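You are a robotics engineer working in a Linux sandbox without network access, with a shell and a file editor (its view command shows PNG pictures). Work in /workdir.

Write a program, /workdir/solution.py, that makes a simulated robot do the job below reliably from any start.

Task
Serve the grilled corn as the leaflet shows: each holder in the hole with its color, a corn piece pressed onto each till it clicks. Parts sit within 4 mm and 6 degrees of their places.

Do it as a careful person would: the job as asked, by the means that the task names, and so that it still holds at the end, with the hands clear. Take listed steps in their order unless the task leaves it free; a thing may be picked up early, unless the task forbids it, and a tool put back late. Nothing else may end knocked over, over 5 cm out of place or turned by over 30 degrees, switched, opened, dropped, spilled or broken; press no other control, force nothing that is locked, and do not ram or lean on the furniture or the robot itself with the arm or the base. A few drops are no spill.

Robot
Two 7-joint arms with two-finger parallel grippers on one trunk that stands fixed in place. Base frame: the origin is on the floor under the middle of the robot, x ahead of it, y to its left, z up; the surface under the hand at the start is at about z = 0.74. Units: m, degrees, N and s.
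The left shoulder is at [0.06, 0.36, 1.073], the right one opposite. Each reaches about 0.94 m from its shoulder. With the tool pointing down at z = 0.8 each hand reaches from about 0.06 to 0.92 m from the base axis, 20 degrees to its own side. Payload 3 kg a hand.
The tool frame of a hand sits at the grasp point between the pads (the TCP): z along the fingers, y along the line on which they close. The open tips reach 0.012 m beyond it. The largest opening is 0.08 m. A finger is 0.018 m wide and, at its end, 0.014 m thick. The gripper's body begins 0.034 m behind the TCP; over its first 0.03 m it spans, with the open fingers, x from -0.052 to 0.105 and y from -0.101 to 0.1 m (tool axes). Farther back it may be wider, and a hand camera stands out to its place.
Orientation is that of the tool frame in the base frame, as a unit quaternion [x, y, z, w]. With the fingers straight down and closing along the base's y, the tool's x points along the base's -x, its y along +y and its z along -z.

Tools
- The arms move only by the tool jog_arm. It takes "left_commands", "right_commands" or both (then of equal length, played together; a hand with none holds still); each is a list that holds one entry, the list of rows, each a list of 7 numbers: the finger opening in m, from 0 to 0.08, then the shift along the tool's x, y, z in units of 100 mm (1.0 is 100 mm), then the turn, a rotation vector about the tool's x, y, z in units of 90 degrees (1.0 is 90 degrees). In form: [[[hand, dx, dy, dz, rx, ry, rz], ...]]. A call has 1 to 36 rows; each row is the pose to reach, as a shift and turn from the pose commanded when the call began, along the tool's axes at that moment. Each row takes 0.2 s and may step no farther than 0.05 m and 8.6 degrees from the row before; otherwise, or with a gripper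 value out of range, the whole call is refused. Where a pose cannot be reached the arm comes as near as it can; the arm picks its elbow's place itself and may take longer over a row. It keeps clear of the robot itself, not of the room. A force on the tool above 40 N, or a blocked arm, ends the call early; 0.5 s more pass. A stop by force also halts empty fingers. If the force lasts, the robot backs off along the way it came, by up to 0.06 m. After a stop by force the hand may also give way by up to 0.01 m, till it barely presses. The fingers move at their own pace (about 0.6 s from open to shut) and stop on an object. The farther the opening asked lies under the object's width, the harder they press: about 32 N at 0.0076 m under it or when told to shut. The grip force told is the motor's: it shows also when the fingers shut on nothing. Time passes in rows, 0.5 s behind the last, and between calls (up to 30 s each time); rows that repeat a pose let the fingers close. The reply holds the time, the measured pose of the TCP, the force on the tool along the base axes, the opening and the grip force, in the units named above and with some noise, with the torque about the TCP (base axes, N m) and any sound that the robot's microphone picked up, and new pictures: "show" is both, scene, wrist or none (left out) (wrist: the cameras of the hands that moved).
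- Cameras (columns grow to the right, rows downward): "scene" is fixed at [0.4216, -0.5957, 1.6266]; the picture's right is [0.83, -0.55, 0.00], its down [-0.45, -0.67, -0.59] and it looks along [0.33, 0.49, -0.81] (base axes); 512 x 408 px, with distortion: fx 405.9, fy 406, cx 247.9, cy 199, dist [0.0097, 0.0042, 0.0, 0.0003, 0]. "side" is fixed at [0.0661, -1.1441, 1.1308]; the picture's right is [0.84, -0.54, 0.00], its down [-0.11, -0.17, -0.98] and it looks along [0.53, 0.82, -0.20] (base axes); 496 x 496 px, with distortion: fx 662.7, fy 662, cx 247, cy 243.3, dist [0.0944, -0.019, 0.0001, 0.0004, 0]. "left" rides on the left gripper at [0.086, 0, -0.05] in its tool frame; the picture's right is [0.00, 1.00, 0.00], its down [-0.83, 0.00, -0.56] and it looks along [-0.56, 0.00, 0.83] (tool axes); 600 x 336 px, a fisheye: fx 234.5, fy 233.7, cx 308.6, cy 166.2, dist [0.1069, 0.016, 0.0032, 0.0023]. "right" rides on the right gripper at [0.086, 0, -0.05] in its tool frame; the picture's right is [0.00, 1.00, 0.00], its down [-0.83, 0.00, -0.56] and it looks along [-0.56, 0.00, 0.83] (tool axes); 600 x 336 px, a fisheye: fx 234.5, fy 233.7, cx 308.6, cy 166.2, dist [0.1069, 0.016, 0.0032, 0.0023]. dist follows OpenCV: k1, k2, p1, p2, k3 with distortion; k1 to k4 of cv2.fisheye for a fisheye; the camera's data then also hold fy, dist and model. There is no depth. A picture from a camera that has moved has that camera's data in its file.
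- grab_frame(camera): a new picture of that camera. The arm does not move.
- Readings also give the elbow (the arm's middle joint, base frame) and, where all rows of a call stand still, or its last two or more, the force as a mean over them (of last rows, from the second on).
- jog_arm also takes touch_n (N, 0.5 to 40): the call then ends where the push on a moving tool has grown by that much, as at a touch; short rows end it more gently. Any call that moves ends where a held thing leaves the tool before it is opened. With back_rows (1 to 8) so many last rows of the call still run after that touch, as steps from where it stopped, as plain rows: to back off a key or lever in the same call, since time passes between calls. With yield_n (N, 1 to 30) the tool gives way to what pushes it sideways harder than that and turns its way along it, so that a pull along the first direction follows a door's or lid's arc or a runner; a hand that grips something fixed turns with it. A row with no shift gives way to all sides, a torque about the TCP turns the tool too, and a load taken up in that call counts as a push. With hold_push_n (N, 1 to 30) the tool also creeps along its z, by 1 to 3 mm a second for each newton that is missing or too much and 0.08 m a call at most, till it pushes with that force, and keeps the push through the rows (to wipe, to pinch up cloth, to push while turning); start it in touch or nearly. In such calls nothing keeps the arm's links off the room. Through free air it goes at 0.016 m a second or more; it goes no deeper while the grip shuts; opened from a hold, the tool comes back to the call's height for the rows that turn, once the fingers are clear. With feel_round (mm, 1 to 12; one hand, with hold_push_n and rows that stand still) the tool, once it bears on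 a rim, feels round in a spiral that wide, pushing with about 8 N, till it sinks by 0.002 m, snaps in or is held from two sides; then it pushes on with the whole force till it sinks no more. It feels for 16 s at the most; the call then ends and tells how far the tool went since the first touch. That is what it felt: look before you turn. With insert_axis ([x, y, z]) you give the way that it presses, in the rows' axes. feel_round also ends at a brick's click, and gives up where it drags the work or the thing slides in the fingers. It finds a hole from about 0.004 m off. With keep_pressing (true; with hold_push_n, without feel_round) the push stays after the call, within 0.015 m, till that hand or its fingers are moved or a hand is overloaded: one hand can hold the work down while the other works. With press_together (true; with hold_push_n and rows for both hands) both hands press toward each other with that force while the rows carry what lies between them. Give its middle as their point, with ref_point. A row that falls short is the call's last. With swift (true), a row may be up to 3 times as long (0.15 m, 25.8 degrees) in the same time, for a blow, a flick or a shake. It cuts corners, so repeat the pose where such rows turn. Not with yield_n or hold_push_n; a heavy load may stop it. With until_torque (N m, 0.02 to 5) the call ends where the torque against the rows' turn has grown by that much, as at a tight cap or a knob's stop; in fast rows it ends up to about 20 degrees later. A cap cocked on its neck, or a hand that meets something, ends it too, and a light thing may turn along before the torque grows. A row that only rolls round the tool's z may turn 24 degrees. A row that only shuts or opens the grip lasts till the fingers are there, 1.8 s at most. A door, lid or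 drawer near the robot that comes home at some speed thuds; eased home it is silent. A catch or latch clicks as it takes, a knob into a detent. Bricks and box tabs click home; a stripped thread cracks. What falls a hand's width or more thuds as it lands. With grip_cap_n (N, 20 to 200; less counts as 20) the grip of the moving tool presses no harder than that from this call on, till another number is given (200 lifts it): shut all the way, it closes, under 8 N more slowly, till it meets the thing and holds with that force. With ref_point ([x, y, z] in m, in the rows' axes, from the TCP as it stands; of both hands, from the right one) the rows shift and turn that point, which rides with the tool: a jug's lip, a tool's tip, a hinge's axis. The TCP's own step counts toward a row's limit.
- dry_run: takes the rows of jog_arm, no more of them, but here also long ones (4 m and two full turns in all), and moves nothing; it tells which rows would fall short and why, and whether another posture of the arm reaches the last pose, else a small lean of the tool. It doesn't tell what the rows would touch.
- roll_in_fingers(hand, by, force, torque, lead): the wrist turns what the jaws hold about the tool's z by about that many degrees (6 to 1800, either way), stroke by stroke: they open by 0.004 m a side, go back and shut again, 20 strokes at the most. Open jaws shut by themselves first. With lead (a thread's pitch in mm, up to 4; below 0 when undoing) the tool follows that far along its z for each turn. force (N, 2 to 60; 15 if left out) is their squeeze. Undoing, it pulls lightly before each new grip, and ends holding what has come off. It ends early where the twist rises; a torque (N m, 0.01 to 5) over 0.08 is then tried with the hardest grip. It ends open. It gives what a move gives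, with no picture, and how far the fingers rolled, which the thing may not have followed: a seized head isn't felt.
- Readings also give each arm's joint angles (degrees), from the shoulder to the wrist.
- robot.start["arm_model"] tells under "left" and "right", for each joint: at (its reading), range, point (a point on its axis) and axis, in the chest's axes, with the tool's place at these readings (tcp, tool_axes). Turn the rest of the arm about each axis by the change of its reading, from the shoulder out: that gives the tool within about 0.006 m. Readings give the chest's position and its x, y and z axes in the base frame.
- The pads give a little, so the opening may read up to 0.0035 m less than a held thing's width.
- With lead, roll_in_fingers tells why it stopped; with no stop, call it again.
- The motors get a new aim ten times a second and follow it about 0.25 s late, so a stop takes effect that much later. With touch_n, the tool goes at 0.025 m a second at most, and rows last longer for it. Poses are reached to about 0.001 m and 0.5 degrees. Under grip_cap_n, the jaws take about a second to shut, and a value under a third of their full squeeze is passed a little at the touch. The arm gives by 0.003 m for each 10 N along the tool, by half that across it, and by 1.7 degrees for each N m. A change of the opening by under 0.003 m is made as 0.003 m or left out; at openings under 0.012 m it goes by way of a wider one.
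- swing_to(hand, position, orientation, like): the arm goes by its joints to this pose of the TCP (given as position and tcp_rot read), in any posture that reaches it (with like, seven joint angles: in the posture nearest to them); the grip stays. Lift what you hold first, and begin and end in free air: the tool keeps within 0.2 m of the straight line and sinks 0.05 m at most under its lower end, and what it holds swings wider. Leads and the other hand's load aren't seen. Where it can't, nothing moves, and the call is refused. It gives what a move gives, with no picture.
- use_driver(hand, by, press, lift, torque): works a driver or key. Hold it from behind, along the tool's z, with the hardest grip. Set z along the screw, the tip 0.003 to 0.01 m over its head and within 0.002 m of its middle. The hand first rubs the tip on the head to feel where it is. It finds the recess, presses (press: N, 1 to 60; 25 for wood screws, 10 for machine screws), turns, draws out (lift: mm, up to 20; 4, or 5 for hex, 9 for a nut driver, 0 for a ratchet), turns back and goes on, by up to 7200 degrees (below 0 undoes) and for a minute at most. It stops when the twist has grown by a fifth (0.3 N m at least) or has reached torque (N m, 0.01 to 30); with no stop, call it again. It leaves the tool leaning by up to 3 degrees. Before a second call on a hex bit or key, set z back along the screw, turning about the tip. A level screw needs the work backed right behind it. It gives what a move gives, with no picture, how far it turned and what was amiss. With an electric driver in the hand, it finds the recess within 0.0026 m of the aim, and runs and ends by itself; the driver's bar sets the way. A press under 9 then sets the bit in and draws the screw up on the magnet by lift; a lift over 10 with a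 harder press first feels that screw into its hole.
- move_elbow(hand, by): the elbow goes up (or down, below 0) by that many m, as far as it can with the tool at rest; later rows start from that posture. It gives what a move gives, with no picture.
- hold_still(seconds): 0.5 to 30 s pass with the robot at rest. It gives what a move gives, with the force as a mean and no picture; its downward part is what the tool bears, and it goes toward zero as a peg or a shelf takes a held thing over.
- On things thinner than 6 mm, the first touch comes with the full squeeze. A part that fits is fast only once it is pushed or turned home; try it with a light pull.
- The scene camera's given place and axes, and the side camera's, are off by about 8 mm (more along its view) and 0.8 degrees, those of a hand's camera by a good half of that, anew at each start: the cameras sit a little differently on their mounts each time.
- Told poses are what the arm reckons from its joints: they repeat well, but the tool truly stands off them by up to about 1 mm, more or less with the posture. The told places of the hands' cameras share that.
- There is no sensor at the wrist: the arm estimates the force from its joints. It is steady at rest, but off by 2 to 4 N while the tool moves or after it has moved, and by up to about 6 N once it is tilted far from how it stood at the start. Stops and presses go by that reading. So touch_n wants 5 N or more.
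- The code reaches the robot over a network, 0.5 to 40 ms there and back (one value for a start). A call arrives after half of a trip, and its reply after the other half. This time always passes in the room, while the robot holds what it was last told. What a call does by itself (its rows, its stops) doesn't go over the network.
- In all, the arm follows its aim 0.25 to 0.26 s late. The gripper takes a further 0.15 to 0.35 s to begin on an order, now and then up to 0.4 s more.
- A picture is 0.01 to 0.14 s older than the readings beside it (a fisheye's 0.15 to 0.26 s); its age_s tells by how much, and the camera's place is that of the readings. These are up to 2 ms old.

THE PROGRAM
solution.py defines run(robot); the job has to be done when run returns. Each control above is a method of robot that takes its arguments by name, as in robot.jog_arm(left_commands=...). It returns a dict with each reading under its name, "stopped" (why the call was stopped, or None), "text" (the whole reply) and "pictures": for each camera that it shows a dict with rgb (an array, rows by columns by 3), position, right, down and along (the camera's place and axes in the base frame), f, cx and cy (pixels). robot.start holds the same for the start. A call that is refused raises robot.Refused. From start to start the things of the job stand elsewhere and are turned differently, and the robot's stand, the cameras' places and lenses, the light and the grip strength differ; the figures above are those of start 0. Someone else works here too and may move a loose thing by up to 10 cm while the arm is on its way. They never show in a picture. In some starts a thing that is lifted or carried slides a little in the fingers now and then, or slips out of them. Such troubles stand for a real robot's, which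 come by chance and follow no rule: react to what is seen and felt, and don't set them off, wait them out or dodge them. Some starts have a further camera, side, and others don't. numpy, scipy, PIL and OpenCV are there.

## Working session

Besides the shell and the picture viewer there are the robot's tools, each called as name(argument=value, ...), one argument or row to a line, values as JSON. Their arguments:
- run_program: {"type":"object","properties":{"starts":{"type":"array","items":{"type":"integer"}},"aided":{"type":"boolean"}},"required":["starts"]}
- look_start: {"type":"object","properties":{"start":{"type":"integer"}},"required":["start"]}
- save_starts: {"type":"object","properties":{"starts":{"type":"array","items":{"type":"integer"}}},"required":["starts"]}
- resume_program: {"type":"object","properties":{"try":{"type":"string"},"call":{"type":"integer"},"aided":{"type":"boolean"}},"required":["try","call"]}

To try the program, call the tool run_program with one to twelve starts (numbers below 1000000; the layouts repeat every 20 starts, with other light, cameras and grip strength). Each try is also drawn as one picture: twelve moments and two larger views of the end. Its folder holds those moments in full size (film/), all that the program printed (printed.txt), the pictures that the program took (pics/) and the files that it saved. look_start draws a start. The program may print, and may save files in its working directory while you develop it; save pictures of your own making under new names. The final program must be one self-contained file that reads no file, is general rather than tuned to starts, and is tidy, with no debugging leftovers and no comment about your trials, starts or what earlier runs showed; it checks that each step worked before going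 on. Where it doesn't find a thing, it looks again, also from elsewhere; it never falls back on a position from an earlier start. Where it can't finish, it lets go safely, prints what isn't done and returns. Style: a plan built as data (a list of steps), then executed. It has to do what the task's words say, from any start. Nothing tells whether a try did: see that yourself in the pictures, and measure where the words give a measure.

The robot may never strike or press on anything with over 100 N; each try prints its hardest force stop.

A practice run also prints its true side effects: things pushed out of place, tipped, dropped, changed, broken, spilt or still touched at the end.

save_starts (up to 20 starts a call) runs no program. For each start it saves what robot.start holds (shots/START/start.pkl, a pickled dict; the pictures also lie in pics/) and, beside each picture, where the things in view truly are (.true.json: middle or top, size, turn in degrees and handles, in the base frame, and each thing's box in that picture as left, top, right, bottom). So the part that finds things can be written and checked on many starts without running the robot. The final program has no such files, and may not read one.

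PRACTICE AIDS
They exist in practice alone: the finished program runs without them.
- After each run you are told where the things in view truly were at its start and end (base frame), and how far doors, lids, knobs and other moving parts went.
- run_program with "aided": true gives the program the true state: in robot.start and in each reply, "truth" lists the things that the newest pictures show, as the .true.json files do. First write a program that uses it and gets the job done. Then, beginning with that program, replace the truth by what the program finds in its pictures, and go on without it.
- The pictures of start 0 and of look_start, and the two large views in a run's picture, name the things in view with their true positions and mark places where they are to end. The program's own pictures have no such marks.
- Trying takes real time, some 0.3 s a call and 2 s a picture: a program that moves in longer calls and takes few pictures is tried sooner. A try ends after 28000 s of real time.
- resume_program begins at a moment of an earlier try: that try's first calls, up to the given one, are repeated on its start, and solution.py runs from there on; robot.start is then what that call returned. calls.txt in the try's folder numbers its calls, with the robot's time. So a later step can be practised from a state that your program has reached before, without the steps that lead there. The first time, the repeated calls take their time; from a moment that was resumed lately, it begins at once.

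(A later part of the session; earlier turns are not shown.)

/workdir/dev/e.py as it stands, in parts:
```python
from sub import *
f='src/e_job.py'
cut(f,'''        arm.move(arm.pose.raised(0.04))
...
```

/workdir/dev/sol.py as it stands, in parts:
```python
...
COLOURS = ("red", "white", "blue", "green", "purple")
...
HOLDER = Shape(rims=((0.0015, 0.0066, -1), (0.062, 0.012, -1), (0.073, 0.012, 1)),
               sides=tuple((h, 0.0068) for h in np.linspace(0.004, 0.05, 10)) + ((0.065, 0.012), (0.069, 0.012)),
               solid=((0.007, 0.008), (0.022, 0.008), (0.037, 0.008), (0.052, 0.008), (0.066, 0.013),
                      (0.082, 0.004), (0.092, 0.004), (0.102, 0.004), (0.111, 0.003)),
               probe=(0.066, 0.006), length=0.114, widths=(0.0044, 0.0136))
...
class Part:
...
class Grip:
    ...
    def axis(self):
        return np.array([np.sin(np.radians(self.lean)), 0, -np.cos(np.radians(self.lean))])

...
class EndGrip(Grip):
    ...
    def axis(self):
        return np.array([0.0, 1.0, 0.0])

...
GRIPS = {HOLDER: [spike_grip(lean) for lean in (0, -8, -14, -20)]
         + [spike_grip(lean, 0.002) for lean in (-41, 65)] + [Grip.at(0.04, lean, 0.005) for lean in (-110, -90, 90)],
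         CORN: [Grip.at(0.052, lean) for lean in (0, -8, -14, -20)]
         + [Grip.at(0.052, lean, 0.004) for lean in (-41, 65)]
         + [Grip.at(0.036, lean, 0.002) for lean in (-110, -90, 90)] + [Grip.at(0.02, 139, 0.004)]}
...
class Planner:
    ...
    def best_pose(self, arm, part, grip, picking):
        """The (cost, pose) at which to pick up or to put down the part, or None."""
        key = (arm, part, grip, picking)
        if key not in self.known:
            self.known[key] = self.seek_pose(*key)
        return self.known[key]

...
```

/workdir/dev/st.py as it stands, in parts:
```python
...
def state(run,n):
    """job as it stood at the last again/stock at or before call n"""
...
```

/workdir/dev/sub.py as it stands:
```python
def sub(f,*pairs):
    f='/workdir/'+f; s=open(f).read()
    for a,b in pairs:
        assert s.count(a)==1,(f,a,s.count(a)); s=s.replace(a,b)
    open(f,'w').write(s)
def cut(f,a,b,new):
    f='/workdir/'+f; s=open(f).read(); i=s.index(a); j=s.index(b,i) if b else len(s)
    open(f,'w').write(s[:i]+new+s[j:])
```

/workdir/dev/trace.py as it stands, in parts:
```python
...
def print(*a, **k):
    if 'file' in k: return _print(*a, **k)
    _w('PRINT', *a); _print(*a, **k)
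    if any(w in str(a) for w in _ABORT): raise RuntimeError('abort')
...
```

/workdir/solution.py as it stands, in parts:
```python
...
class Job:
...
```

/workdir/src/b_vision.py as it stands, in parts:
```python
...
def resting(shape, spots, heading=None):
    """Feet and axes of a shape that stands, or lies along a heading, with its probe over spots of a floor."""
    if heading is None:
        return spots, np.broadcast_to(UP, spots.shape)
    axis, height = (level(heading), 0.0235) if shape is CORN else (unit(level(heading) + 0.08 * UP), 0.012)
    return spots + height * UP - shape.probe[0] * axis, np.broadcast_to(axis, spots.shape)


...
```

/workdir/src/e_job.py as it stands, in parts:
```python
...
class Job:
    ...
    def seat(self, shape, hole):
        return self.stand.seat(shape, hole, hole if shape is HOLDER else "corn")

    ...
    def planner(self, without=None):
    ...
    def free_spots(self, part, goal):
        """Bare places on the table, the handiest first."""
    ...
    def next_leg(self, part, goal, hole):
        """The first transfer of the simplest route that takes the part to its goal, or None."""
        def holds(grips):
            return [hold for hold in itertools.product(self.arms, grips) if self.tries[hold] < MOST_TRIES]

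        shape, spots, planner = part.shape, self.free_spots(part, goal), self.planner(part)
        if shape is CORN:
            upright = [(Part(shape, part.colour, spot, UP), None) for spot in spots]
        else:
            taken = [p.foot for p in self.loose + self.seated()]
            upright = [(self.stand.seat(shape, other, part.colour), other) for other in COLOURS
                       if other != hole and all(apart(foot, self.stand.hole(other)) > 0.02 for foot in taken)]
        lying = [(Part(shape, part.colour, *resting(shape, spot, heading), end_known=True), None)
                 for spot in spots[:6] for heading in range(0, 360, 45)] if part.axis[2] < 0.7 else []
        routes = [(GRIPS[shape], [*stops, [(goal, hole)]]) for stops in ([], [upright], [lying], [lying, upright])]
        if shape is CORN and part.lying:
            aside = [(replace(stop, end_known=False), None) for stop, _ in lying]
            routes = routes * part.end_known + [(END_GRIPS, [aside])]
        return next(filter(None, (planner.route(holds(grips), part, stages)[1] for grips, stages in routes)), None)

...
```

```bash
cd /workdir/dev; python3 st.py 029_start1:80:red:red 2>&1 | cut -c1-200; python3 rv.py 029_start12 2 1 $(grep -E "sight white|there white" ../runs/029_start12/trace.txt | sed -n '3,8p' | sed 's/.*#\([0-9]*\) .*/\1/'); grep -E "white@" ../runs/029_start12/trace.txt | cut -c1-130 | sed -n '4,20p'
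```

```text
029_start1:80:red:red set() set()
[0.71 0.12 0.75] [ 0.5  -0.86  0.09]
  l -41 y-40 p44 tip 0.8 body 10 gap -12/2 room -50 reach [0, 0, 0]
  l 65 y-220 p-20 tip 1.6 body 23 gap -12/21 room -23 reach [0, 0, 0] | y140 p-20 tip 1.6 body 23 gap -12/21 room -23 reach [0, 0, 0]
  l -110 y-40 p-25 tip -0.3 body 11 gap 17/37 room 23 reach [1, 1, 1]
  l -90 y-40 p-5 tip 2.1 body 47 gap 5/67 room 14 reach [1, 1, 1]
  l 90 y-220 p5 tip 2.1 body 47 gap 5/67 room 14 reach [0, 0, 0] | y140 p5 tip 2.1 body 47 gap 5/67 room 14 reach [0, 0, 0]
  r -41 y-96 p44 tip 0.8 body 10 gap -12/2 room -50 reach [0, 0, 0] | y264 p44 tip 0.8 body 10 gap -12/2 room -50 reach [0, 0, 0]
  r 65 y84 p-20 tip 1.6 body 23 gap -12/21 room -23 reach [0, 0, 0]
  r -110 y-96 p-25 tip -0.3 body 11 gap 17/37 room 23 reach [0, 0, 0] | y264 p-25 tip -0.3 body 11 gap 17/37 room 23 reach [0, 0, 0]
  r -90 y-96 p-5 tip 2.1 body 47 gap 5/67 room 14 reach [0, 0, 0] | y264 p-5 tip 2.1 body 47 gap 5/67 room 14 reach [0, 0, 0]
  r 90 y84 p5 tip 2.1 body 47 gap 5/67 room 14 reach [0, 0, 0]
 FAIL
  130 #74   held white@[733.7 185.1 841.5] sc 0.80 err [-0.3 -0.9  0.5] tilt 0/1 dfoot [ 0.2 -0.7 -0.6] dlean -0.2 NOM err [-0.1 -
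  148 #84   seated white@[674.5 -21.  812.1] sc 0.28 err [ -41.5 -143.    15.1] tilt 0/0 shift [-1.5 -0.2  0. ] 0.01
            white@[717.  120.4 801. ] sc 0.91 err [ 1.  -1.6  4. ] tilt 0/0 
  178 #100   sight white@[721.9 126.9 801. ] sc 0.42 err [5.9 4.9 4. ] tilt 0/0 shift [4.9 6.5 0. ]
  193 #107   seated white@[674.5 -21.4 812.1] sc 0.28 err [ -41.5 -143.4   15.1] tilt 0/0 shift [-1.5 -0.3  0. ] 0.00
            white@[715.8 122.8 801. ] sc 0.88 err [-0.2  0.8  4. ] tilt 0/0 
  229 #126   sight white@[713.3 122.  801. ] sc 0.50 err [-2.7  0.   4. ] tilt 0/0 shift [-2.5 -0.8  0. ]
  244 #133   seated white@[674.5 -21.1 812.1] sc 0.29 err [ -41.5 -143.1   15.1] tilt 0/0 shift [-1.5 -0.1  0. ] 0.01
            white@[717. 123. 801.] sc 0.90 err [1. 1. 4.] tilt 0/0 
  277 #151   sight white@[727.6 131.3 801. ] sc 0.69 err [11.6  9.3  4. ] tilt 0/0 shift [10.6  8.3  0. ]
  279 #153   sight white@[742.2 130.5 801. ] sc 0.69 err [26.2  8.5  4. ] tilt 0/0 shift [14.6 -0.8  0. ]
  281 #155   sight white@[738.1 131.6 801. ] sc 0.66 err [22.1  9.6  4. ] tilt 0/0 shift [-4.1  1.   0. ]
  285 #158   there white@[747.3 123.3 801. ] sc 0.56 err [31.3  1.3  4. ] tilt 0/0 [ 9.2 -8.3  0. ]
  301 #166   seated white@[675.4 -21.  812.1] sc 0.27 err [ -40.6 -143.    15.1] tilt 0/0 shift [-0.5 -0.1  0. ] 0.00
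            white@[717.  120.6 801. ] sc 0.91 err [ 1.  -1.4  4. ] tilt 0/0 
  339 #185   sight white@[713.3 119.7 801. ] sc 0.86 err [-2.7 -2.3  4. ] tilt 0/0 shift [-3.7 -0.9  0. ]
  344 #189   there white@[711.5 118.4 801. ] sc 0.84 err [-4.5 -3.6  4. ] tilt 0/0 [-1.8 -1.3  0. ]
```

View /workdir/view/a.png

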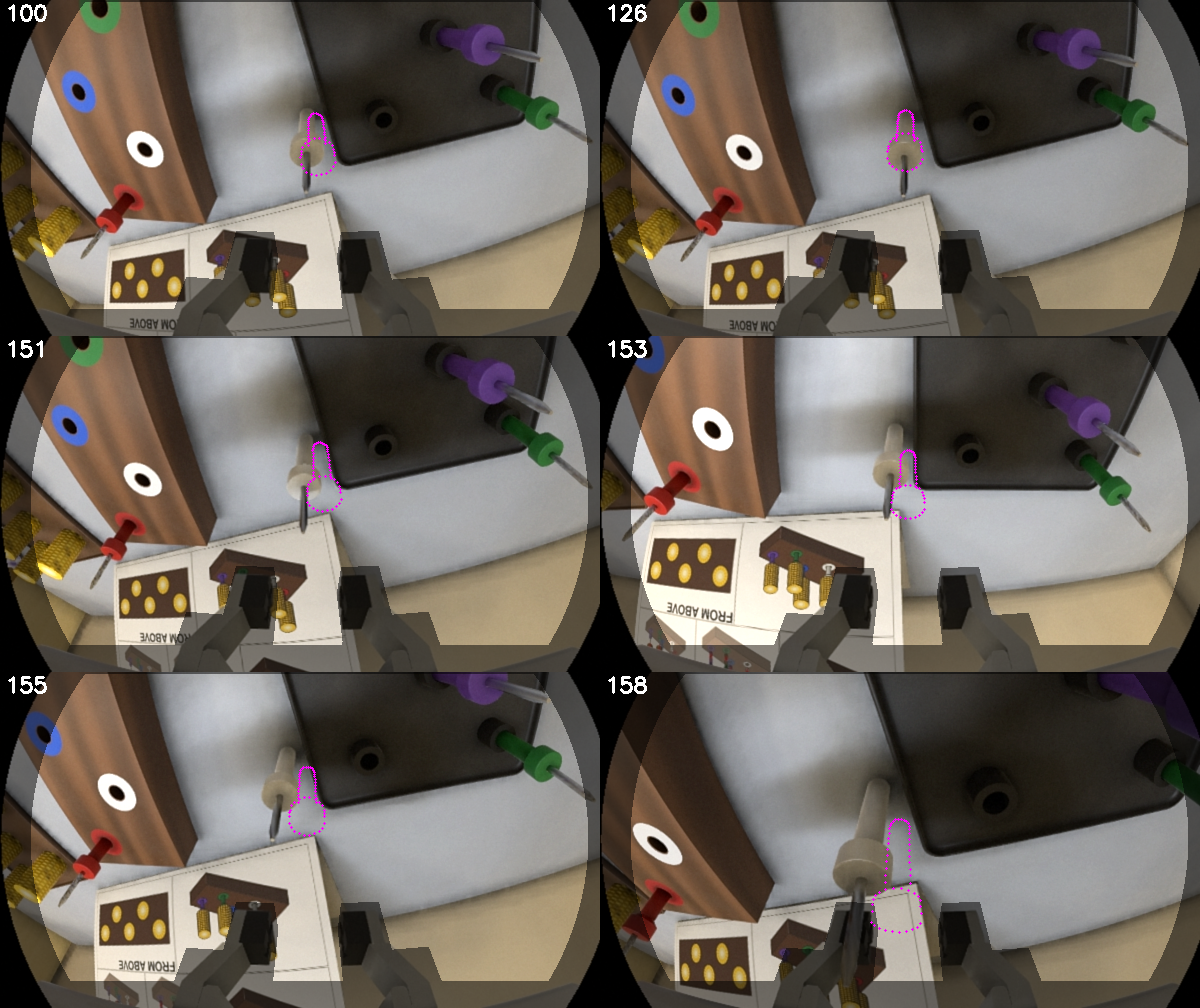

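```bash
cd /workdir; grep -h -E "TRANSFER.*lean (-41|65|-90|90|-110)" runs/029_*/trace.txt | cut -c1-120; cd dev; python3 - <<'E'
from st import *
job=state('029_start1',80); part=[p for p in job.loose if p.colour=='red'][0]; goal=job.seat(HOLDER,'red'); pl=job.planner(part)
spots=job.free_spots(part,goal); print(np.array(spots)[:,:2].round(2).tolist(), pl.far)
L=job.arms[0]; g=[g for g in GRIPS[HOLDER] if g.lean==-90][0]
for spot in spots[:8]:
    o=[]
    for h in range(0,360,45):
        p=Part(HOLDER,'red',*resting(HOLDER,spot,h),end_known=True)
        a=pl.best_pose(L,p,g,False) is not None
        b=[(arm.side[0],gg.lean) for arm in job.arms for gg in GRIPS[HOLDER] if gg.lean in(-41,65) and pl.best_pose(arm,p,gg,True)]
        o.append('%d:%s%s'%(h,'P' if a else '-',''.join('%s%d'%x for x in b)))
    print(spot[:2],*o)
for hole in COLOURS:
    s=job.stand.seat(HOLDER,hole,'red'); print(hole,[(arm.side[0],gg.lean) for arm in job.arms for gg in GRIPS[HOLDER] if gg.lean in(-41,65) and pl.best_pose(arm,s,gg,False)])
E
```

```text
[[0.72, 0.12], [0.66, 0.15], [0.72, 0.18], [0.6, 0.15], [0.66, 0.21], [0.6, 0.21], [0.54, 0.15], [0.54, 0.21], [0.51, -0.12], [0.48, 0.18], [0.51, -0.18], [0.45, -0.09], [0.42, 0.09], [0.48, 0.24], [0.42, 0.15], [0.45, -0.15]] 0.7966097227808893
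[0.72 0.12] 0:- 45:- 90:- 135:- 180:- 225:- 270:- 315:-
[0.66 0.15] 0:- 45:-l65 90:-l65 135:- 180:- 225:P 270:P 315:P
[0.72 0.18] 0:P 45:P 90:- 135:- 180:- 225:- 270:- 315:P
[0.6  0.15] 0:- 45:-l65 90:- 135:- 180:- 225:P 270:P 315:P
[0.66 0.21] 0:- 45:P 90:- 135:- 180:- 225:-l65r65 270:- 315:-
[0.6  0.21] 0:-l65 45:P 90:- 135:- 180:-r65 225:- 270:- 315:-
[0.54 0.15] 0:- 45:-l65 90:-l65 135:- 180:- 225:P 270:P 315:P
[0.54 0.21] 0:P 45:-l65 90:- 135:- 180:-r65 225:Pr65 270:P 315:Pl65r65
red [('l', -41), ('l', 65), ('r', -41), ('r', 65)]
white [('l', -41), ('l', 65), ('r', -41), ('r', 65)]
blue [('l', -41), ('l', 65), ('r', -41), ('r', 65)]
green [('l', -41), ('l', 65), ('r', -41), ('r', 65)]
purple [('l', -41), ('l', 65), ('r', -41), ('r', 65)]
```

```bash
cd /workdir; cat > /tmp/e6.py <<'E'
import sys; sys.path.insert(0,'/workdir/dev')
from sub import *
sub('src/e_job.py',
('''        lying = [(Part(shape, part.colour, *resting(shape, spot, heading), end_known=True), None)
                 for spot in spots[:6] for heading in range(0, 360, 45)] if part.axis[2] < 0.7 else []
        routes = [(GRIPS[shape], [*stops, [(goal, hole)]]) for stops in ([], [upright], [lying], [lying, upright])]
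''','''        lying, farther = laid_on(spots[:6]), laid_on(spots[6:])
        routes = [(GRIPS[shape], [*stops, [(goal, hole)]]) for stops in ([], [upright], [lying], [lying, upright], [farther])]
'''),
('''        shape, spots, planner = part.shape, self.free_spots(part, goal), self.planner(part)
''','''        def laid_on(spots):
            return [(Part(shape, part.colour, *resting(shape, spot, heading), end_known=True), None)
                    for spot in spots for heading in range(0, 360, 45) if part.axis[2] < 0.7]

        shape, spots, planner = part.shape, self.free_spots(part, goal), self.planner(part)
'''))
E
python3 /tmp/e6.py; cd dev; time python3 st.py 029_start1:80:red:red 2>&1 | tail -1; time python3 t11.py $(seq 0 19) | cut -c1-200
```

```text
 l-90(-60>-180) r65(0>145);
0  r-41(70>64) r0(4>22)
1  r90(-35>45)[6s] l-41(-135>-50) r0(22>39)
2  r-41(-60>82) r0(22>34)
3  l65(-17>-124) r0(35>29)
4  l0(-5>-49) r0(17>12)  l0(3>-49) r0(17>16)  r-41(55>56) r0(-4>17)
5  r-41(78>70) l0(-43>-28)
6  r-90(54>0)[6s] r-41(0>64) r0(4>25)
7  r-41(72>64) r0(4>26)
8  r65(80>4) r0(4>36)
9  r-41(-59>64) r0(4>44)
10  r-41(139>70) r0(25>37)
11  l65(-85>-111) l0(-51>-39)
12  r90(7>0)[7s] l-41(-180>-56) r0(12>39)
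13  r-41(-9>63) r0(18>32)
14  r65(72>2) l0(-57>-37)
15  r65(81>8) r0(8>27)
16  r-41(-70>80) l0(-54>-39)
17  r-41(114>64) r0(4>16)
18  r65(80>7) r0(7>33)
19  r-41(57>87) r0(27>40)
real	0m2.130s
user	0m2.262s
sys	0m0.071s

real	1m18.750s
user	1m18.665s
sys	0m0.252s
```

```bash
cd /workdir; python3 dev/final.py; python3 -m py_compile solution.py; cp solution.py dev/solution_030.py; grep -n "#" solution.py | grep -v -- "# --" | cut -c1-150 | head -40
```

```text
unused in shut_on {'axes', 'tcp', 'part'}
1571 lines; longest 139
24:HEAD_TOP = 0.074    # where a corn piece sits on a holder, over the holder's bottom end
88:    rims: tuple       # (height, radius, +1 / -1 for a face that looks up / down, 0 for a flat ring)
89:    sides: tuple      # (height, radius) where the flanks are looked for
90:    solid: tuple      # (height, radius) of balls that fill the body
91:    probe: tuple      # (height, radius) of a place that is sure to show the body's colour
93:    widths: tuple     # what the fingers may read when they hold it
113:    foot: np.ndarray      # middle of the bottom end
114:    axis: np.ndarray      # from the bottom end to the top
115:    score: float = 0.0    # how well it matched the pictures, 1 at best
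116:    end_known: bool = False    # for lying corn: whether it was seen which end has the bore
143:    centre: np.ndarray    # middle of the top face
192:# Hue, its spread and the least saturation.
214:        self.mount = np.zeros(6)    # shift (m) and turn (rad) in the camera's own axes
275:            elif colour == "corn":    # where it is over-exposed it looks lemon; its pale core counts too
280:            elif colour == "bright":    # white, and lighter than what lies around it
622:        if best.score < 0.9:    # the plainer explanation stands unless another fits clearly better
676:REACH = 0.795    # from the shoulder to the wrist
820:        calm = abs(joints[4]) < (100 if joints[5] > 14 else 15)    # a straight wrist must not bend sideways
923:# Small leans lengthen the reach; large ones turn a part between lying and standing.
932:LOOK_BACK = {HOLDER: 0.07, CORN: 0.085}    # how far the hand stands back for its look before a pick
945:    first_sight: tuple = ()    # the picture just before the grip, and the part in it
1013:        if hole and part.shape is CORN and part.leaning:    # it is first stood up, and then gripped squarely
1040:# Hand positions (x, y towards the arm's own side, z) and pitches for looking over the table.
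1045:# Yaw, pitch, height and the distance short of the stand's middle for calibrating a camera.
1047:BORE_DARKNESS = 0.2     # an end face with the bore is darker in the middle than this, a plain one is not
1048:MOST_TROUBLES, MOST_ACTIONS = 7, 30    # for each part
1049:MOST_TRIES = 3          # with the same arm and grip, before another way is sought
1050:MOST_BUMPS = 2          # after so many stops in what should be free air, the job is given up
1057:        self.loose = []                                  # parts that are not yet at their places
1058:        self.done = {HOLDER: set(), CORN: set()}         # colours of the holes that have theirs
1059:        self.load = None                                 # the transfer whose part is in a hand
1060:        self.far, self.left = 0.0, 0.57                  # how far ahead and to the left there is known to be room
1062:        self.bare = np.zeros(self.grid.shape[:2])        # where bare table was seen
1063:        self.flat = np.zeros(self.grid.shape[:2])        # where table, wood or corn was seen
1064:        self.tries = Counter()                           # how often each (arm, grip) was tried for the present hole
1215:                least = max(best + 0.08, 0.72 * (colour == "white"))    # the table is nearly white too
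1398:        if not -60 < load.grip.lean < 25:    # the fingers hide too much of it
1567:            plan += 2 * [(job.fill, shape, hole) for hole in job.holes_for(shape)]    # the second round makes up for failures
```

run_program(
  starts=[212,213,214,215,216,217,218,219,220,221,222,224],
)

```text
start 212: the program ran to its end; ended at 872 s after 445 calls; force stops 0; side effects: none; picture: runs/030_start212/film.png
truly, at the start (base frame, m): corn stand middle [0.611, -0.024, 0.763], turned 161.0 degrees; red corn holder middle [0.621, 0.314, 0.801], turned -93.0 degrees; white corn holder middle [0.734, 0.187, 0.801], turned -93.0 degrees; blue corn holder middle [0.614, 0.194, 0.801], turned -93.0 degrees; green corn holder middle [0.741, 0.307, 0.801], turned -93.0 degrees; purple corn holder middle [0.678, 0.25, 0.801], turned -93.0 degrees; grilled corn piece middle [0.728, -0.319, 0.78], turned 89.0 degrees; grilled corn piece middle [0.725, -0.451, 0.78], turned 89.0 degrees; grilled corn piece middle [0.66, -0.383, 0.78], turned 89.0 degrees; grilled corn piece middle [0.596, -0.315, 0.78], turned 89.0 degrees; grilled corn piece middle [0.476, -0.399, 0.764], turned -173.0 degrees; black prep tray middle [0.678, 0.25, 0.752], turned -93.0 degrees; brown prep tray middle [0.66, -0.383, 0.745], turned -91.0 degrees; corn leaflet middle [0.91, -0.094, 0.873], turned -90.0 degrees
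truly, at the end (base frame, m): corn stand middle [0.611, -0.024, 0.763], turned 161.0 degrees; red corn holder middle [0.716, -0.087, 0.812], turned -123.0 degrees; white corn holder middle [0.506, 0.421, 0.797], turned -94.0 degrees; blue corn holder middle [0.603, -0.047, 0.812], turned -113.0 degrees; green corn holder middle [0.563, 0.02, 0.812], turned -123.0 degrees; purple corn holder middle [0.489, -0.007, 0.812], turned -124.0 degrees; grilled corn piece middle [0.716, -0.087, 0.865], turned 107.0 degrees; grilled corn piece middle [0.489, -0.007, 0.865], turned 135.0 degrees; grilled corn piece middle [0.603, -0.047, 0.865], turned 65.0 degrees; grilled corn piece middle [0.563, 0.02, 0.865], turned 121.0 degrees; grilled corn piece middle [0.476, -0.399, 0.764], turned -173.0 degrees
deliver: the holder did not go into the hole
deliver: the holder did not go into the hole
deliver: the holder did not go into the hole
put back: the holder did not go into the hole
fetch: no white part is in sight
fetch: no white part is in sight
fetch: the corn part is no longer where it was
Not done: the white holder is not in its hole; no corn piece is on the white holder

start 213: the program ran to its end; ended at 533 s after 333 calls; force stops 0; side effects: none; picture: runs/030_start213/film.png
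truly, at the start (base frame, m): corn stand middle [0.668, -0.016, 0.763], turned -176.0 degrees; red corn holder middle [0.651, 0.343, 0.801], turned -85.0 degrees; white corn holder middle [0.781, 0.233, 0.801], turned -85.0 degrees; blue corn holder middle [0.661, 0.223, 0.801], turned -85.0 degrees; green corn holder middle [0.771, 0.352, 0.801], turned -85.0 degrees; purple corn holder middle [0.716, 0.288, 0.801], turned -85.0 degrees; grilled corn piece middle [0.793, -0.316, 0.78], turned 90.0 degrees; grilled corn piece middle [0.793, -0.448, 0.78], turned 90.0 degrees; grilled corn piece middle [0.727, -0.382, 0.78], turned 90.0 degrees; grilled corn piece middle [0.661, -0.316, 0.78], turned 90.0 degrees; grilled corn piece middle [0.534, -0.383, 0.764], turned -9.0 degrees; black prep tray middle [0.716, 0.288, 0.752], turned -85.0 degrees; napkin middle [0.676, -0.684, 0.757], its own corners [[0.654, -0.685, 0.74], [0.609, -0.757, 0.741], [0.703, -0.686, 0.741], [0.711, -0.56, 0.743]], 23% lying open
truly, at the end (base frame, m): corn stand middle [0.668, -0.016, 0.763], turned -176.0 degrees; red corn holder middle [0.789, -0.033, 0.812], turned -112.0 degrees; white corn holder middle [0.726, 0.013, 0.812], turned -103.0 degrees; blue corn holder middle [0.67, -0.04, 0.812], turned -92.0 degrees; green corn holder middle [0.606, 0.005, 0.812], turned -120.0 degrees; purple corn holder middle [0.55, -0.048, 0.812], turned -89.0 degrees; grilled corn piece middle [0.789, -0.033, 0.865], turned 96.0 degrees; grilled corn piece middle [0.606, 0.005, 0.865], turned 99.0 degrees; grilled corn piece middle [0.67, -0.04, 0.865], turned 120.0 degrees; grilled corn piece middle [0.726, 0.013, 0.865], turned 100.0 degrees; grilled corn piece middle [0.55, -0.048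, 0.865], turned -103.0 degrees
fetch: the white part is not between the fingers
The corn is served.

start 214: the program ran to its end; ended at 554 s after 342 calls; force stops 0; side effects: none; picture: runs/030_start214/film.png
truly, at the start (base frame, m): corn stand middle [0.626, -0.023, 0.763], turned -26.0 degrees; red corn holder middle [0.575, 0.363, 0.801], turned -68.0 degrees; white corn holder middle [0.731, 0.296, 0.801], turned -68.0 degrees; blue corn holder middle [0.62, 0.252, 0.801], turned -68.0 degrees; green corn holder middle [0.687, 0.408, 0.801], turned -68.0 degrees; purple corn holder middle [0.653, 0.33, 0.801], turned -68.0 degrees; grilled corn piece middle [0.738, -0.253, 0.78], turned 92.0 degrees; grilled corn piece middle [0.742, -0.384, 0.78], turned 92.0 degrees; grilled corn piece middle [0.674, -0.321, 0.78], turned 92.0 degrees; grilled corn piece middle [0.606, -0.257, 0.78], turned 92.0 degrees; grilled corn piece middle [0.45, -0.393, 0.764], turned -108.0 degrees; black prep tray middle [0.653, 0.33, 0.752], turned -68.0 degrees; brown prep tray middle [0.674, -0.321, 0.745], turned -88.0 degrees
truly, at the end (base frame, m): corn stand middle [0.626, -0.023, 0.763], turned -26.0 degrees; red corn holder middle [0.528, 0.051, 0.812], turned -101.0 degrees; white corn holder middle [0.561, -0.02, 0.812], turned -100.0 degrees; blue corn holder middle [0.636, 0.0, 0.812], turned -90.0 degrees; green corn holder middle [0.669, -0.072, 0.812], turned -108.0 degrees; purple corn holder middle [0.745, -0.052, 0.812], turned -112.0 degrees; grilled corn piece middle [0.745, -0.052, 0.865], turned 106.0 degrees; grilled corn piece middle [0.528, 0.051, 0.865], turned 135.0 degrees; grilled corn piece middle [0.669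, -0.072, 0.865], turned 69.0 degrees; grilled corn piece middle [0.636, 0.0, 0.865], turned 108.0 degrees; grilled corn piece middle [0.561, -0.02, 0.865], turned 11.0 degrees; napkin middle [0.626, -0.634, 0.757], its own corners [[0.604, -0.635, 0.74], [0.559, -0.707, 0.741], [0.653, -0.636, 0.741], [0.661, -0.51, 0.743]], 23% lying open
fetch: the part slipped out of the fingers
The corn is served.

start 215: the program ran to its end; ended at 480 s after 303 calls; force stops 0; side effects: none; picture: runs/030_start215/film.png
truly, at the start (base frame, m): corn stand middle [0.657, -0.001, 0.763], turned 62.0 degrees; red corn holder middle [0.588, 0.36, 0.801], turned -82.0 degrees; white corn holder middle [0.723, 0.257, 0.801], turned -82.0 degrees; blue corn holder middle [0.604, 0.241, 0.801], turned -82.0 degrees; green corn holder middle [0.707, 0.376, 0.801], turned -82.0 degrees; purple corn holder middle [0.655, 0.308, 0.801], turned -82.0 degrees; grilled corn piece middle [0.731, -0.263, 0.78], turned 87.0 degrees; grilled corn piece middle [0.725, -0.395, 0.78], turned 87.0 degrees; grilled corn piece middle [0.662, -0.326, 0.78], turned 87.0 degrees; grilled corn piece middle [0.599, -0.256, 0.78], turned 87.0 degrees; grilled corn piece middle [0.573, -0.366, 0.768], turned -99.0 degrees; black prep tray middle [0.655, 0.308, 0.752], turned -82.0 degrees; brown prep tray middle [0.662, -0.326, 0.745], turned -93.0 degrees
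truly, at the end (base frame, m): corn stand middle [0.657, -0.001, 0.763], turned 62.0 degrees; red corn holder middle [0.578, -0.094, 0.812], turned -124.0 degrees; white corn holder middle [0.651, -0.065, 0.812], turned -109.0 degrees; blue corn holder middle [0.634, 0.011, 0.812], turned -100.0 degrees; green corn holder middle [0.707, 0.04, 0.812], turned -109.0 degrees; purple corn holder middle [0.692, 0.117, 0.812], turned -99.0 degrees; grilled corn piece middle [0.692, 0.117, 0.865], turned 102.0 degrees; grilled corn piece middle [0.651, -0.065, 0.865], turned 147.0 degrees; grilled corn piece middle [0.634, 0.011, 0.865], turned 117.0 degrees; grilled corn piece middle [0.707, 0.04, 0.865], turned 138.0 degrees; grilled corn piece middle [0.578, -0.094, 0.865], turned 46.0 degrees; napkin middle [0.626, -0.634, 0.757], its own corners [[0.604, -0.635, 0.74], [0.558, -0.707, 0.741], [0.653, -0.636, 0.741], [0.661, -0.51, 0.743]], 23% lying open
The corn is served.

start 216: the program ran to its end; ended at 493 s after 315 calls; force stops 0; side effects: none; picture: runs/030_start216/film.png
truly, at the start (base frame, m): corn stand middle [0.599, -0.009, 0.763], turned -2.0 degrees; red corn holder middle [0.594, 0.329, 0.801], turned -76.0 degrees; white corn holder middle [0.739, 0.24, 0.801], turned -76.0 degrees; blue corn holder middle [0.622, 0.212, 0.801], turned -76.0 degrees; green corn holder middle [0.711, 0.357, 0.801], turned -76.0 degrees; purple corn holder middle [0.666, 0.285, 0.801], turned -76.0 degrees; grilled corn piece middle [0.717, -0.276, 0.78], turned 82.0 degrees; grilled corn piece middle [0.698, -0.407, 0.78], turned 82.0 degrees; grilled corn piece middle [0.642, -0.332, 0.78], turned 82.0 degrees; grilled corn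 piece middle [0.587, -0.257, 0.78], turned 82.0 degrees; grilled corn piece middle [0.548, -0.387, 0.768], turned -70.0 degrees; brown prep tray middle [0.642, -0.332, 0.745], turned -98.0 degrees; black prep tray middle [0.666, 0.285, 0.752], turned -76.0 degrees; napkin middle [0.626, -0.634, 0.757], its own corners [[0.604, -0.635, 0.74], [0.559, -0.707, 0.741], [0.653, -0.636, 0.741], [0.661, -0.51, 0.743]], 23% lying open
truly, at the end (base frame, m): corn stand middle [0.599, -0.009, 0.763], turned -2.0 degrees; red corn holder middle [0.48, 0.021, 0.812], turned -112.0 degrees; white corn holder middle [0.539, -0.032, 0.812], turned -92.0 degrees; blue corn holder middle [0.6, 0.016, 0.812], turned -94.0 degrees; green corn holder middle [0.659, -0.036, 0.812], turned -95.0 degrees; purple corn holder middle [0.72, 0.011, 0.812], turned -99.0 degrees; grilled corn piece middle [0.72, 0.011, 0.865], turned 102.0 degrees; grilled corn piece middle [0.539, -0.032, 0.865], turned 118.0 degrees; grilled corn piece middle [0.6, 0.016, 0.865], turned 84.0 degrees; grilled corn piece middle [0.659, -0.036, 0.865], turned 114.0 degrees; grilled corn piece middle [0.48, 0.021, 0.865], turned 25.0 degrees; napkin middle [0.626, -0.634, 0.757], its own corners [[0.604, -0.635, 0.74], [0.559, -0.707, 0.741], [0.653, -0.636, 0.741], [0.661, -0.51, 0.743]], 23% lying open
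The corn is served.

start 217: the program ran to its end; ended at 558 s after 329 calls; force stops 0; side effects: none; picture: runs/030_start217/film.png
truly, at the start (base frame, m): corn stand middle [0.696, -0.066, 0.763], turned 87.0 degrees; red corn holder middle [0.662, 0.334, 0.801], turned -85.0 degrees; white corn holder middle [0.792, 0.226, 0.801], turned -85.0 degrees; blue corn holder middle [0.673, 0.215, 0.801], turned -85.0 degrees; green corn holder middle [0.781, 0.345, 0.801], turned -85.0 degrees; purple corn holder middle [0.727, 0.28, 0.801], turned -85.0 degrees; grilled corn piece middle [0.787, -0.335, 0.78], turned 89.0 degrees; grilled corn piece middle [0.785, -0.467, 0.78], turned 89.0 degrees; grilled corn piece middle [0.72, -0.4, 0.78], turned 89.0 degrees; grilled corn piece middle [0.655, -0.333, 0.78], turned 89.0 degrees; grilled corn piece middle [0.557, -0.34, 0.764], turned 114.0 degrees; black prep tray middle [0.727, 0.28, 0.752], turned -85.0 degrees; napkin middle [0.676, -0.684, 0.757], its own corners [[0.654, -0.685, 0.74], [0.608, -0.757, 0.741], [0.703, -0.686, 0.741], [0.711, -0.56, 0.743]], 23% lying open
truly, at the end (base frame, m): corn stand middle [0.696, -0.066, 0.763], turned 87.0 degrees; red corn holder middle [0.666, -0.184, 0.812], turned -108.0 degrees; white corn holder middle [0.719, -0.127, 0.812], turned -110.0 degrees; blue corn holder middle [0.672, -0.064, 0.812], turned -75.0 degrees; green corn holder middle [0.724, -0.007, 0.812], turned -112.0 degrees; purple corn holder middle [0.676, 0.056, 0.812], turned -103.0 degrees; grilled corn piece middle [0.676, 0.056, 0.865], turned 76.0 degrees; grilled corn piece middle [0.672, -0.064, 0.865], turned -176.0 degrees; grilled corn piece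 middle [0.719, -0.127, 0.865], turned 113.0 degrees; grilled corn piece middle [0.724, -0.007, 0.865], turned 114.0 degrees; grilled corn piece middle [0.666, -0.184, 0.865], turned -172.0 degrees
deliver: the part slipped out of the fingers
The corn is served.

start 218: the program ran to its end; ended at 494 s after 306 calls; force stops 0; side effects: none; picture: runs/030_start218/film.png
truly, at the start (base frame, m): corn stand middle [0.673, 0.02, 0.763], turned 37.0 degrees; red corn holder middle [0.627, 0.415, 0.801], turned -66.0 degrees; white corn holder middle [0.785, 0.353, 0.801], turned -66.0 degrees; blue corn holder middle [0.676, 0.305, 0.801], turned -66.0 degrees; green corn holder middle [0.737, 0.463, 0.801], turned -66.0 degrees; purple corn holder middle [0.706, 0.384, 0.801], turned -66.0 degrees; grilled corn piece middle [0.77, -0.195, 0.78], turned 95.0 degrees; grilled corn piece middle [0.78, -0.326, 0.78], turned 95.0 degrees; grilled corn piece middle [0.709, -0.266, 0.78], turned 95.0 degrees; grilled corn piece middle [0.638, -0.205, 0.78], turned 95.0 degrees; grilled corn piece middle [0.642, -0.301, 0.768], turned -100.0 degrees; brown prep tray middle [0.709, -0.266, 0.745], turned -85.0 degrees; black prep tray middle [0.706, 0.384, 0.752], turned -66.0 degrees; napkin middle [0.676, -0.584, 0.757], its own corners [[0.654, -0.585, 0.74], [0.609, -0.657, 0.741], [0.703, -0.586, 0.741], [0.711, -0.46, 0.743]], 23% lying open
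truly, at the end (base frame, m): corn stand middle [0.673, 0.02, 0.763], turned 37.0 degrees; red corn holder middle [0.561, -0.032, 0.812], turned -110.0 degrees; white corn holder middle [0.64, -0.036, 0.812], turned -99.0 degrees; blue corn holder middle [0.658, 0.04, 0.812], turned -104.0 degrees; green corn holder middle [0.736, 0.036, 0.812], turned -101.0 degrees; purple corn holder middle [0.754, 0.112, 0.812], turned -118.0 degrees; grilled corn piece middle [0.754, 0.112, 0.865], turned -169.0 degrees; grilled corn piece middle [0.64, -0.036, 0.865], turned 121.0 degrees; grilled corn piece middle [0.658, 0.04, 0.865], turned 121.0 degrees; grilled corn piece middle [0.736, 0.036, 0.865], turned 155.0 degrees; grilled corn piece middle [0.561, -0.032, 0.865], turned 52.0 degrees; napkin middle [0.676, -0.584, 0.757], its own corners [[0.654, -0.585, 0.74], [0.609, -0.657, 0.741], [0.703, -0.586, 0.741], [0.711, -0.46, 0.743]], 23% lying open
truly, parts that move: pink mailer front wall turns from 90 (shut) to 0 (open) degrees: 0 at the start, 0 to 0 on the way, 0 at the end; pink mailer right front ear turns from 90 (shut) to 0 (open) degrees: -0 at the start, -0 to -0 on the way, -0 at the end; pink mailer left front ear turns from 90 (shut) to 0 (open) degrees: -0 at the start, -0 to -0 on the way, -0 at the end
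The corn is served.

start 219: the program ran to its end; ended at 593 s after 359 calls; force stops 0; side effects: none; picture: runs/030_start219/film.png
truly, at the start (base frame, m): corn stand middle [0.62, 0.061, 0.763], turned -169.0 degrees; red corn holder middle [0.583, 0.461, 0.801], turned -80.0 degrees; white corn holder middle [0.722, 0.364, 0.801], turned -80.0 degrees; blue corn holder middle [0.604, 0.343, 0.801], turned -80.0 degrees; green corn holder middle [0.701, 0.482, 0.801], turned -80.0 degrees; purple corn holder middle [0.653, 0.412, 0.801], turned -80.0 degrees; grilled corn piece middle [0.727, -0.184, 0.78], turned 77.0 degrees; grilled corn piece middle [0.697, -0.313, 0.78], turned 77.0 degrees; grilled corn piece middle [0.648, -0.234, 0.78], turned 77.0 degrees; grilled corn piece middle [0.598, -0.155, 0.78], turned 77.0 degrees; grilled corn piece middle [0.56, -0.268, 0.768], turned 57.0 degrees; brown prep tray middle [0.648, -0.234, 0.745], turned -103.0 degrees; black prep tray middle [0.653, 0.412, 0.752], turned -80.0 degrees; corn leaflet middle [0.916, 0.077, 0.873], turned -90.0 degrees
truly, at the end (base frame, m): corn stand middle [0.62, 0.062, 0.763], turned -169.0 degrees; red corn holder middle [0.742, 0.06, 0.812], turned -114.0 degrees; white corn holder middle [0.673, 0.098, 0.812], turned -104.0 degrees; blue corn holder middle [0.625, 0.037, 0.812], turned -78.0 degrees; green corn holder middle [0.556, 0.074, 0.812], turned -119.0 degrees; purple corn holder middle [0.507, 0.013, 0.812], turned -92.0 degrees; grilled corn piece middle [0.742, 0.06, 0.865], turned 98.0 degrees; grilled corn piece middle [0.556, 0.074, 0.865], turned 86.0 degrees; grilled corn piece middle [0.625, 0.037, 0.865], turned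 114.0 degrees; grilled corn piece middle [0.673, 0.098, 0.865], turned 97.0 degrees; grilled corn piece middle [0.507, 0.013, 0.865], turned -95.0 degrees; napkin middle [0.626, -0.534, 0.757], its own corners [[0.604, -0.535, 0.74], [0.559, -0.607, 0.741], [0.653, -0.536, 0.741], [0.661, -0.41, 0.743]], 23% lying open; black prep tray middle [0.653, 0.412, 0.752], turned -80.0 degrees
fetch: the part slipped out of the fingers
The corn is served.

start 220: the program ran to its end; ended at 614 s after 375 calls; force stops 0; side effects: none; picture: runs/030_start220/film.png
truly, at the start (base frame, m): corn stand middle [0.703, -0.05, 0.763], turned 55.0 degrees; red corn holder middle [0.649, 0.356, 0.801], turned -88.0 degrees; white corn holder middle [0.774, 0.241, 0.801], turned -88.0 degrees; blue corn holder middle [0.654, 0.236, 0.801], turned -88.0 degrees; green corn holder middle [0.768, 0.361, 0.801], turned -88.0 degrees; purple corn holder middle [0.711, 0.298, 0.801], turned -88.0 degrees; grilled corn piece middle [0.784, -0.324, 0.78], turned 90.0 degrees; grilled corn piece middle [0.784, -0.456, 0.78], turned 90.0 degrees; grilled corn piece middle [0.718, -0.39, 0.78], turned 90.0 degrees; grilled corn piece middle [0.652, -0.324, 0.78], turned 90.0 degrees; grilled corn piece middle [0.523, -0.376, 0.764], turned 70.0 degrees; black prep tray middle [0.711, 0.298, 0.752], turned -88.0 degrees; brown prep tray middle [0.718, -0.39, 0.745], turned -90.0 degrees
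truly, at the end (base frame, m): corn stand middle [0.703, -0.05, 0.763], turned 55.0 degrees; red corn holder middle [0.614, -0.134, 0.812], turned -122.0 degrees; white corn holder middle [0.69, -0.113, 0.812], turned -99.0 degrees; blue corn holder middle [0.683, -0.035, 0.812], turned -108.0 degrees; green corn holder middle [0.757, -0.014, 0.812], turned -146.0 degrees; purple corn holder middle [0.751, 0.063, 0.812], turned -105.0 degrees; grilled corn piece middle [0.751, 0.063, 0.865], turned 104.0 degrees; grilled corn piece middle [0.69, -0.113, 0.865], turned 149.0 degrees; grilled corn piece middle [0.683, -0.035, 0.865], turned 127.0 degrees; grilled corn piece middle [0.757, -0.014, 0.865], turned 143.0 degrees; grilled corn piece middle [0.614, -0.134, 0.865], turned -98.0 degrees
fetch: the part slid in the fingers and was put back
fetch: the part slipped out of the fingers
The corn is served.

start 221: the program ran to its end; ended at 591 s after 370 calls; force stops 0; side effects: none; picture: runs/030_start221/film.png
truly, at the start (base frame, m): corn stand middle [0.631, 0.002, 0.763], turned 169.0 degrees; red corn holder middle [0.621, 0.44, 0.801], turned -98.0 degrees; white corn holder middle [0.723, 0.304, 0.801], turned -98.0 degrees; blue corn holder middle [0.604, 0.321, 0.801], turned -98.0 degrees; green corn holder middle [0.74, 0.423, 0.801], turned -98.0 degrees; purple corn holder middle [0.672, 0.372, 0.801], turned -98.0 degrees; grilled corn piece middle [0.739, -0.197, 0.78], turned 87.0 degrees; grilled corn piece middle [0.731, -0.329, 0.78], turned 87.0 degrees; grilled corn piece middle [0.669, -0.259, 0.78], turned 87.0 degrees; grilled corn piece middle [0.607, -0.189, 0.78], turned 87.0 degrees; grilled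 corn piece middle [0.593, -0.34, 0.768], turned 145.0 degrees; brown prep tray middle [0.669, -0.259, 0.745], turned -93.0 degrees; black prep tray middle [0.672, 0.372, 0.752], turned -98.0 degrees
truly, at the end (base frame, m): corn stand middle [0.631, 0.002, 0.763], turned 169.0 degrees; red corn holder middle [0.744, -0.045, 0.812], turned -137.0 degrees; white corn holder middle [0.694, 0.016, 0.812], turned -124.0 degrees; blue corn holder middle [0.626, -0.023, 0.812], turned -129.0 degrees; green corn holder middle [0.577, 0.038, 0.812], turned -130.0 degrees; purple corn holder middle [0.508, 0.0, 0.812], turned -123.0 degrees; grilled corn piece middle [0.744, -0.045, 0.865], turned 98.0 degrees; grilled corn piece middle [0.577, 0.038, 0.865], turned 75.0 degrees; grilled corn piece middle [0.626, -0.023, 0.865], turned 106.0 degrees; grilled corn piece middle [0.694, 0.016, 0.865], turned 104.0 degrees; grilled corn piece middle [0.508, 0.0, 0.865], turned 53.0 degrees; napkin middle [0.626, -0.534, 0.757], its own corners [[0.604, -0.535, 0.74], [0.559, -0.607, 0.741], [0.653, -0.536, 0.741], [0.661, -0.41, 0.743]], 23% lying open; black prep tray middle [0.672, 0.372, 0.752], turned -98.0 degrees
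deliver: the part slipped out of the fingers
The corn is served.

start 222: the program ran to its end; ended at 477 s after 307 calls; force stops 0; side effects: none; picture: runs/030_start222/film.png
truly, at the start (base frame, m): corn stand middle [0.619, -0.008, 0.763], turned -169.0 degrees; red corn holder middle [0.616, 0.4, 0.801], turned -92.0 degrees; white corn holder middle [0.732, 0.276, 0.801], turned -92.0 degrees; blue corn holder middle [0.612, 0.28, 0.801], turned -92.0 degrees; green corn holder middle [0.736, 0.396, 0.801], turned -92.0 degrees; purple corn holder middle [0.674, 0.338, 0.801], turned -92.0 degrees; grilled corn piece middle [0.739, -0.243, 0.78], turned 84.0 degrees; grilled corn piece middle [0.725, -0.374, 0.78], turned 84.0 degrees; grilled corn piece middle [0.666, -0.302, 0.78], turned 84.0 degrees; grilled corn piece middle [0.608, -0.229, 0.78], turned 84.0 degrees; grilled corn piece middle [0.608, -0.373, 0.768], turned -60.0 degrees; brown prep tray middle [0.666, -0.302, 0.745], turned -96.0 degrees; black prep tray middle [0.674, 0.338, 0.752], turned -92.0 degrees
truly, at the end (base frame, m): corn stand middle [0.619, -0.008, 0.763], turned -169.0 degrees; red corn holder middle [0.742, -0.01, 0.812], turned -125.0 degrees; white corn holder middle [0.673, 0.029, 0.812], turned -113.0 degrees; blue corn holder middle [0.623, -0.032, 0.812], turned -89.0 degrees; green corn holder middle [0.555, 0.005, 0.812], turned -131.0 degrees; purple corn holder middle [0.506, -0.055, 0.812], turned -164.0 degrees; grilled corn piece middle [0.742, -0.01, 0.865], turned 102.0 degrees; grilled corn piece middle [0.555, 0.005, 0.865], turned 106.0 degrees; grilled corn piece middle [0.623, -0.032, 0.865], turned 108.0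 degrees; grilled corn piece middle [0.673, 0.029, 0.865], turned 103.0 degrees; grilled corn piece middle [0.506, -0.055, 0.865], turned -79.0 degrees; napkin middle [0.626, -0.634, 0.757], its own corners [[0.604, -0.635, 0.74], [0.559, -0.707, 0.741], [0.653, -0.636, 0.741], [0.661, -0.51, 0.743]], 23% lying open
The corn is served.

start 224: the program ran to its end; ended at 638 s after 397 calls; force stops 0; side effects: none; picture: runs/030_start224/film.png
truly, at the start (base frame, m): corn stand middle [0.681, -0.203, 0.763], turned 15.0 degrees; red corn holder middle [0.643, 0.272, 0.801], turned -79.0 degrees; white corn holder middle [0.784, 0.177, 0.801], turned -79.0 degrees; blue corn holder middle [0.666, 0.154, 0.801], turned -79.0 degrees; green corn holder middle [0.761, 0.295, 0.801], turned -79.0 degrees; purple corn holder middle [0.713, 0.224, 0.801], turned -79.0 degrees; grilled corn piece middle [0.784, -0.374, 0.78], turned 90.0 degrees; grilled corn piece middle [0.784, -0.506, 0.78], turned 90.0 degrees; grilled corn piece middle [0.718, -0.44, 0.78], turned 90.0 degrees; grilled corn piece middle [0.652, -0.374, 0.78], turned 90.0 degrees; grilled corn piece middle [0.522, -0.505, 0.764], turned 55.0 degrees; brown prep tray middle [0.718, -0.44, 0.745], turned -90.0 degrees
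truly, at the end (base frame, m): corn stand middle [0.681, -0.203, 0.763], turned 15.0 degrees; red corn holder middle [0.559, -0.211, 0.812], turned -119.0 degrees; white corn holder middle [0.629, -0.243, 0.812], turned -111.0 degrees; blue corn holder middle [0.675, -0.179, 0.812], turned -100.0 degrees; green corn holder middle [0.745, -0.212, 0.812], turned -128.0 degrees; purple corn holder middle [0.79, -0.148, 0.812], turned -133.0 degrees; grilled corn piece middle [0.79, -0.148, 0.865], turned 107.0 degrees; grilled corn piece middle [0.629, -0.243, 0.865], turned 113.0 degrees; grilled corn piece middle [0.675, -0.179, 0.865], turned 114.0 degrees; grilled corn piece middle [0.745, -0.212, 0.865], turned 102.0 degrees; grilled corn piece middle [0.559, -0.21, 0.865], turned -100.0 degrees
The corn is served.
```

```bash
cd /workdir; cat > /tmp/stop.py <<'E'

_fill = Job.fill
def _fl(self, shape, hole):
    if shape is HOLDER: _fill(self, shape, hole)
_fl.__name__ = 'fill'; Job.fill = _fl
Job.report = lambda self: print(len(self.done[HOLDER]), 'holders in')
E
cat src/*.py dev/trace.py /tmp/stop.py > solution.py
```

```text
(no output)
```

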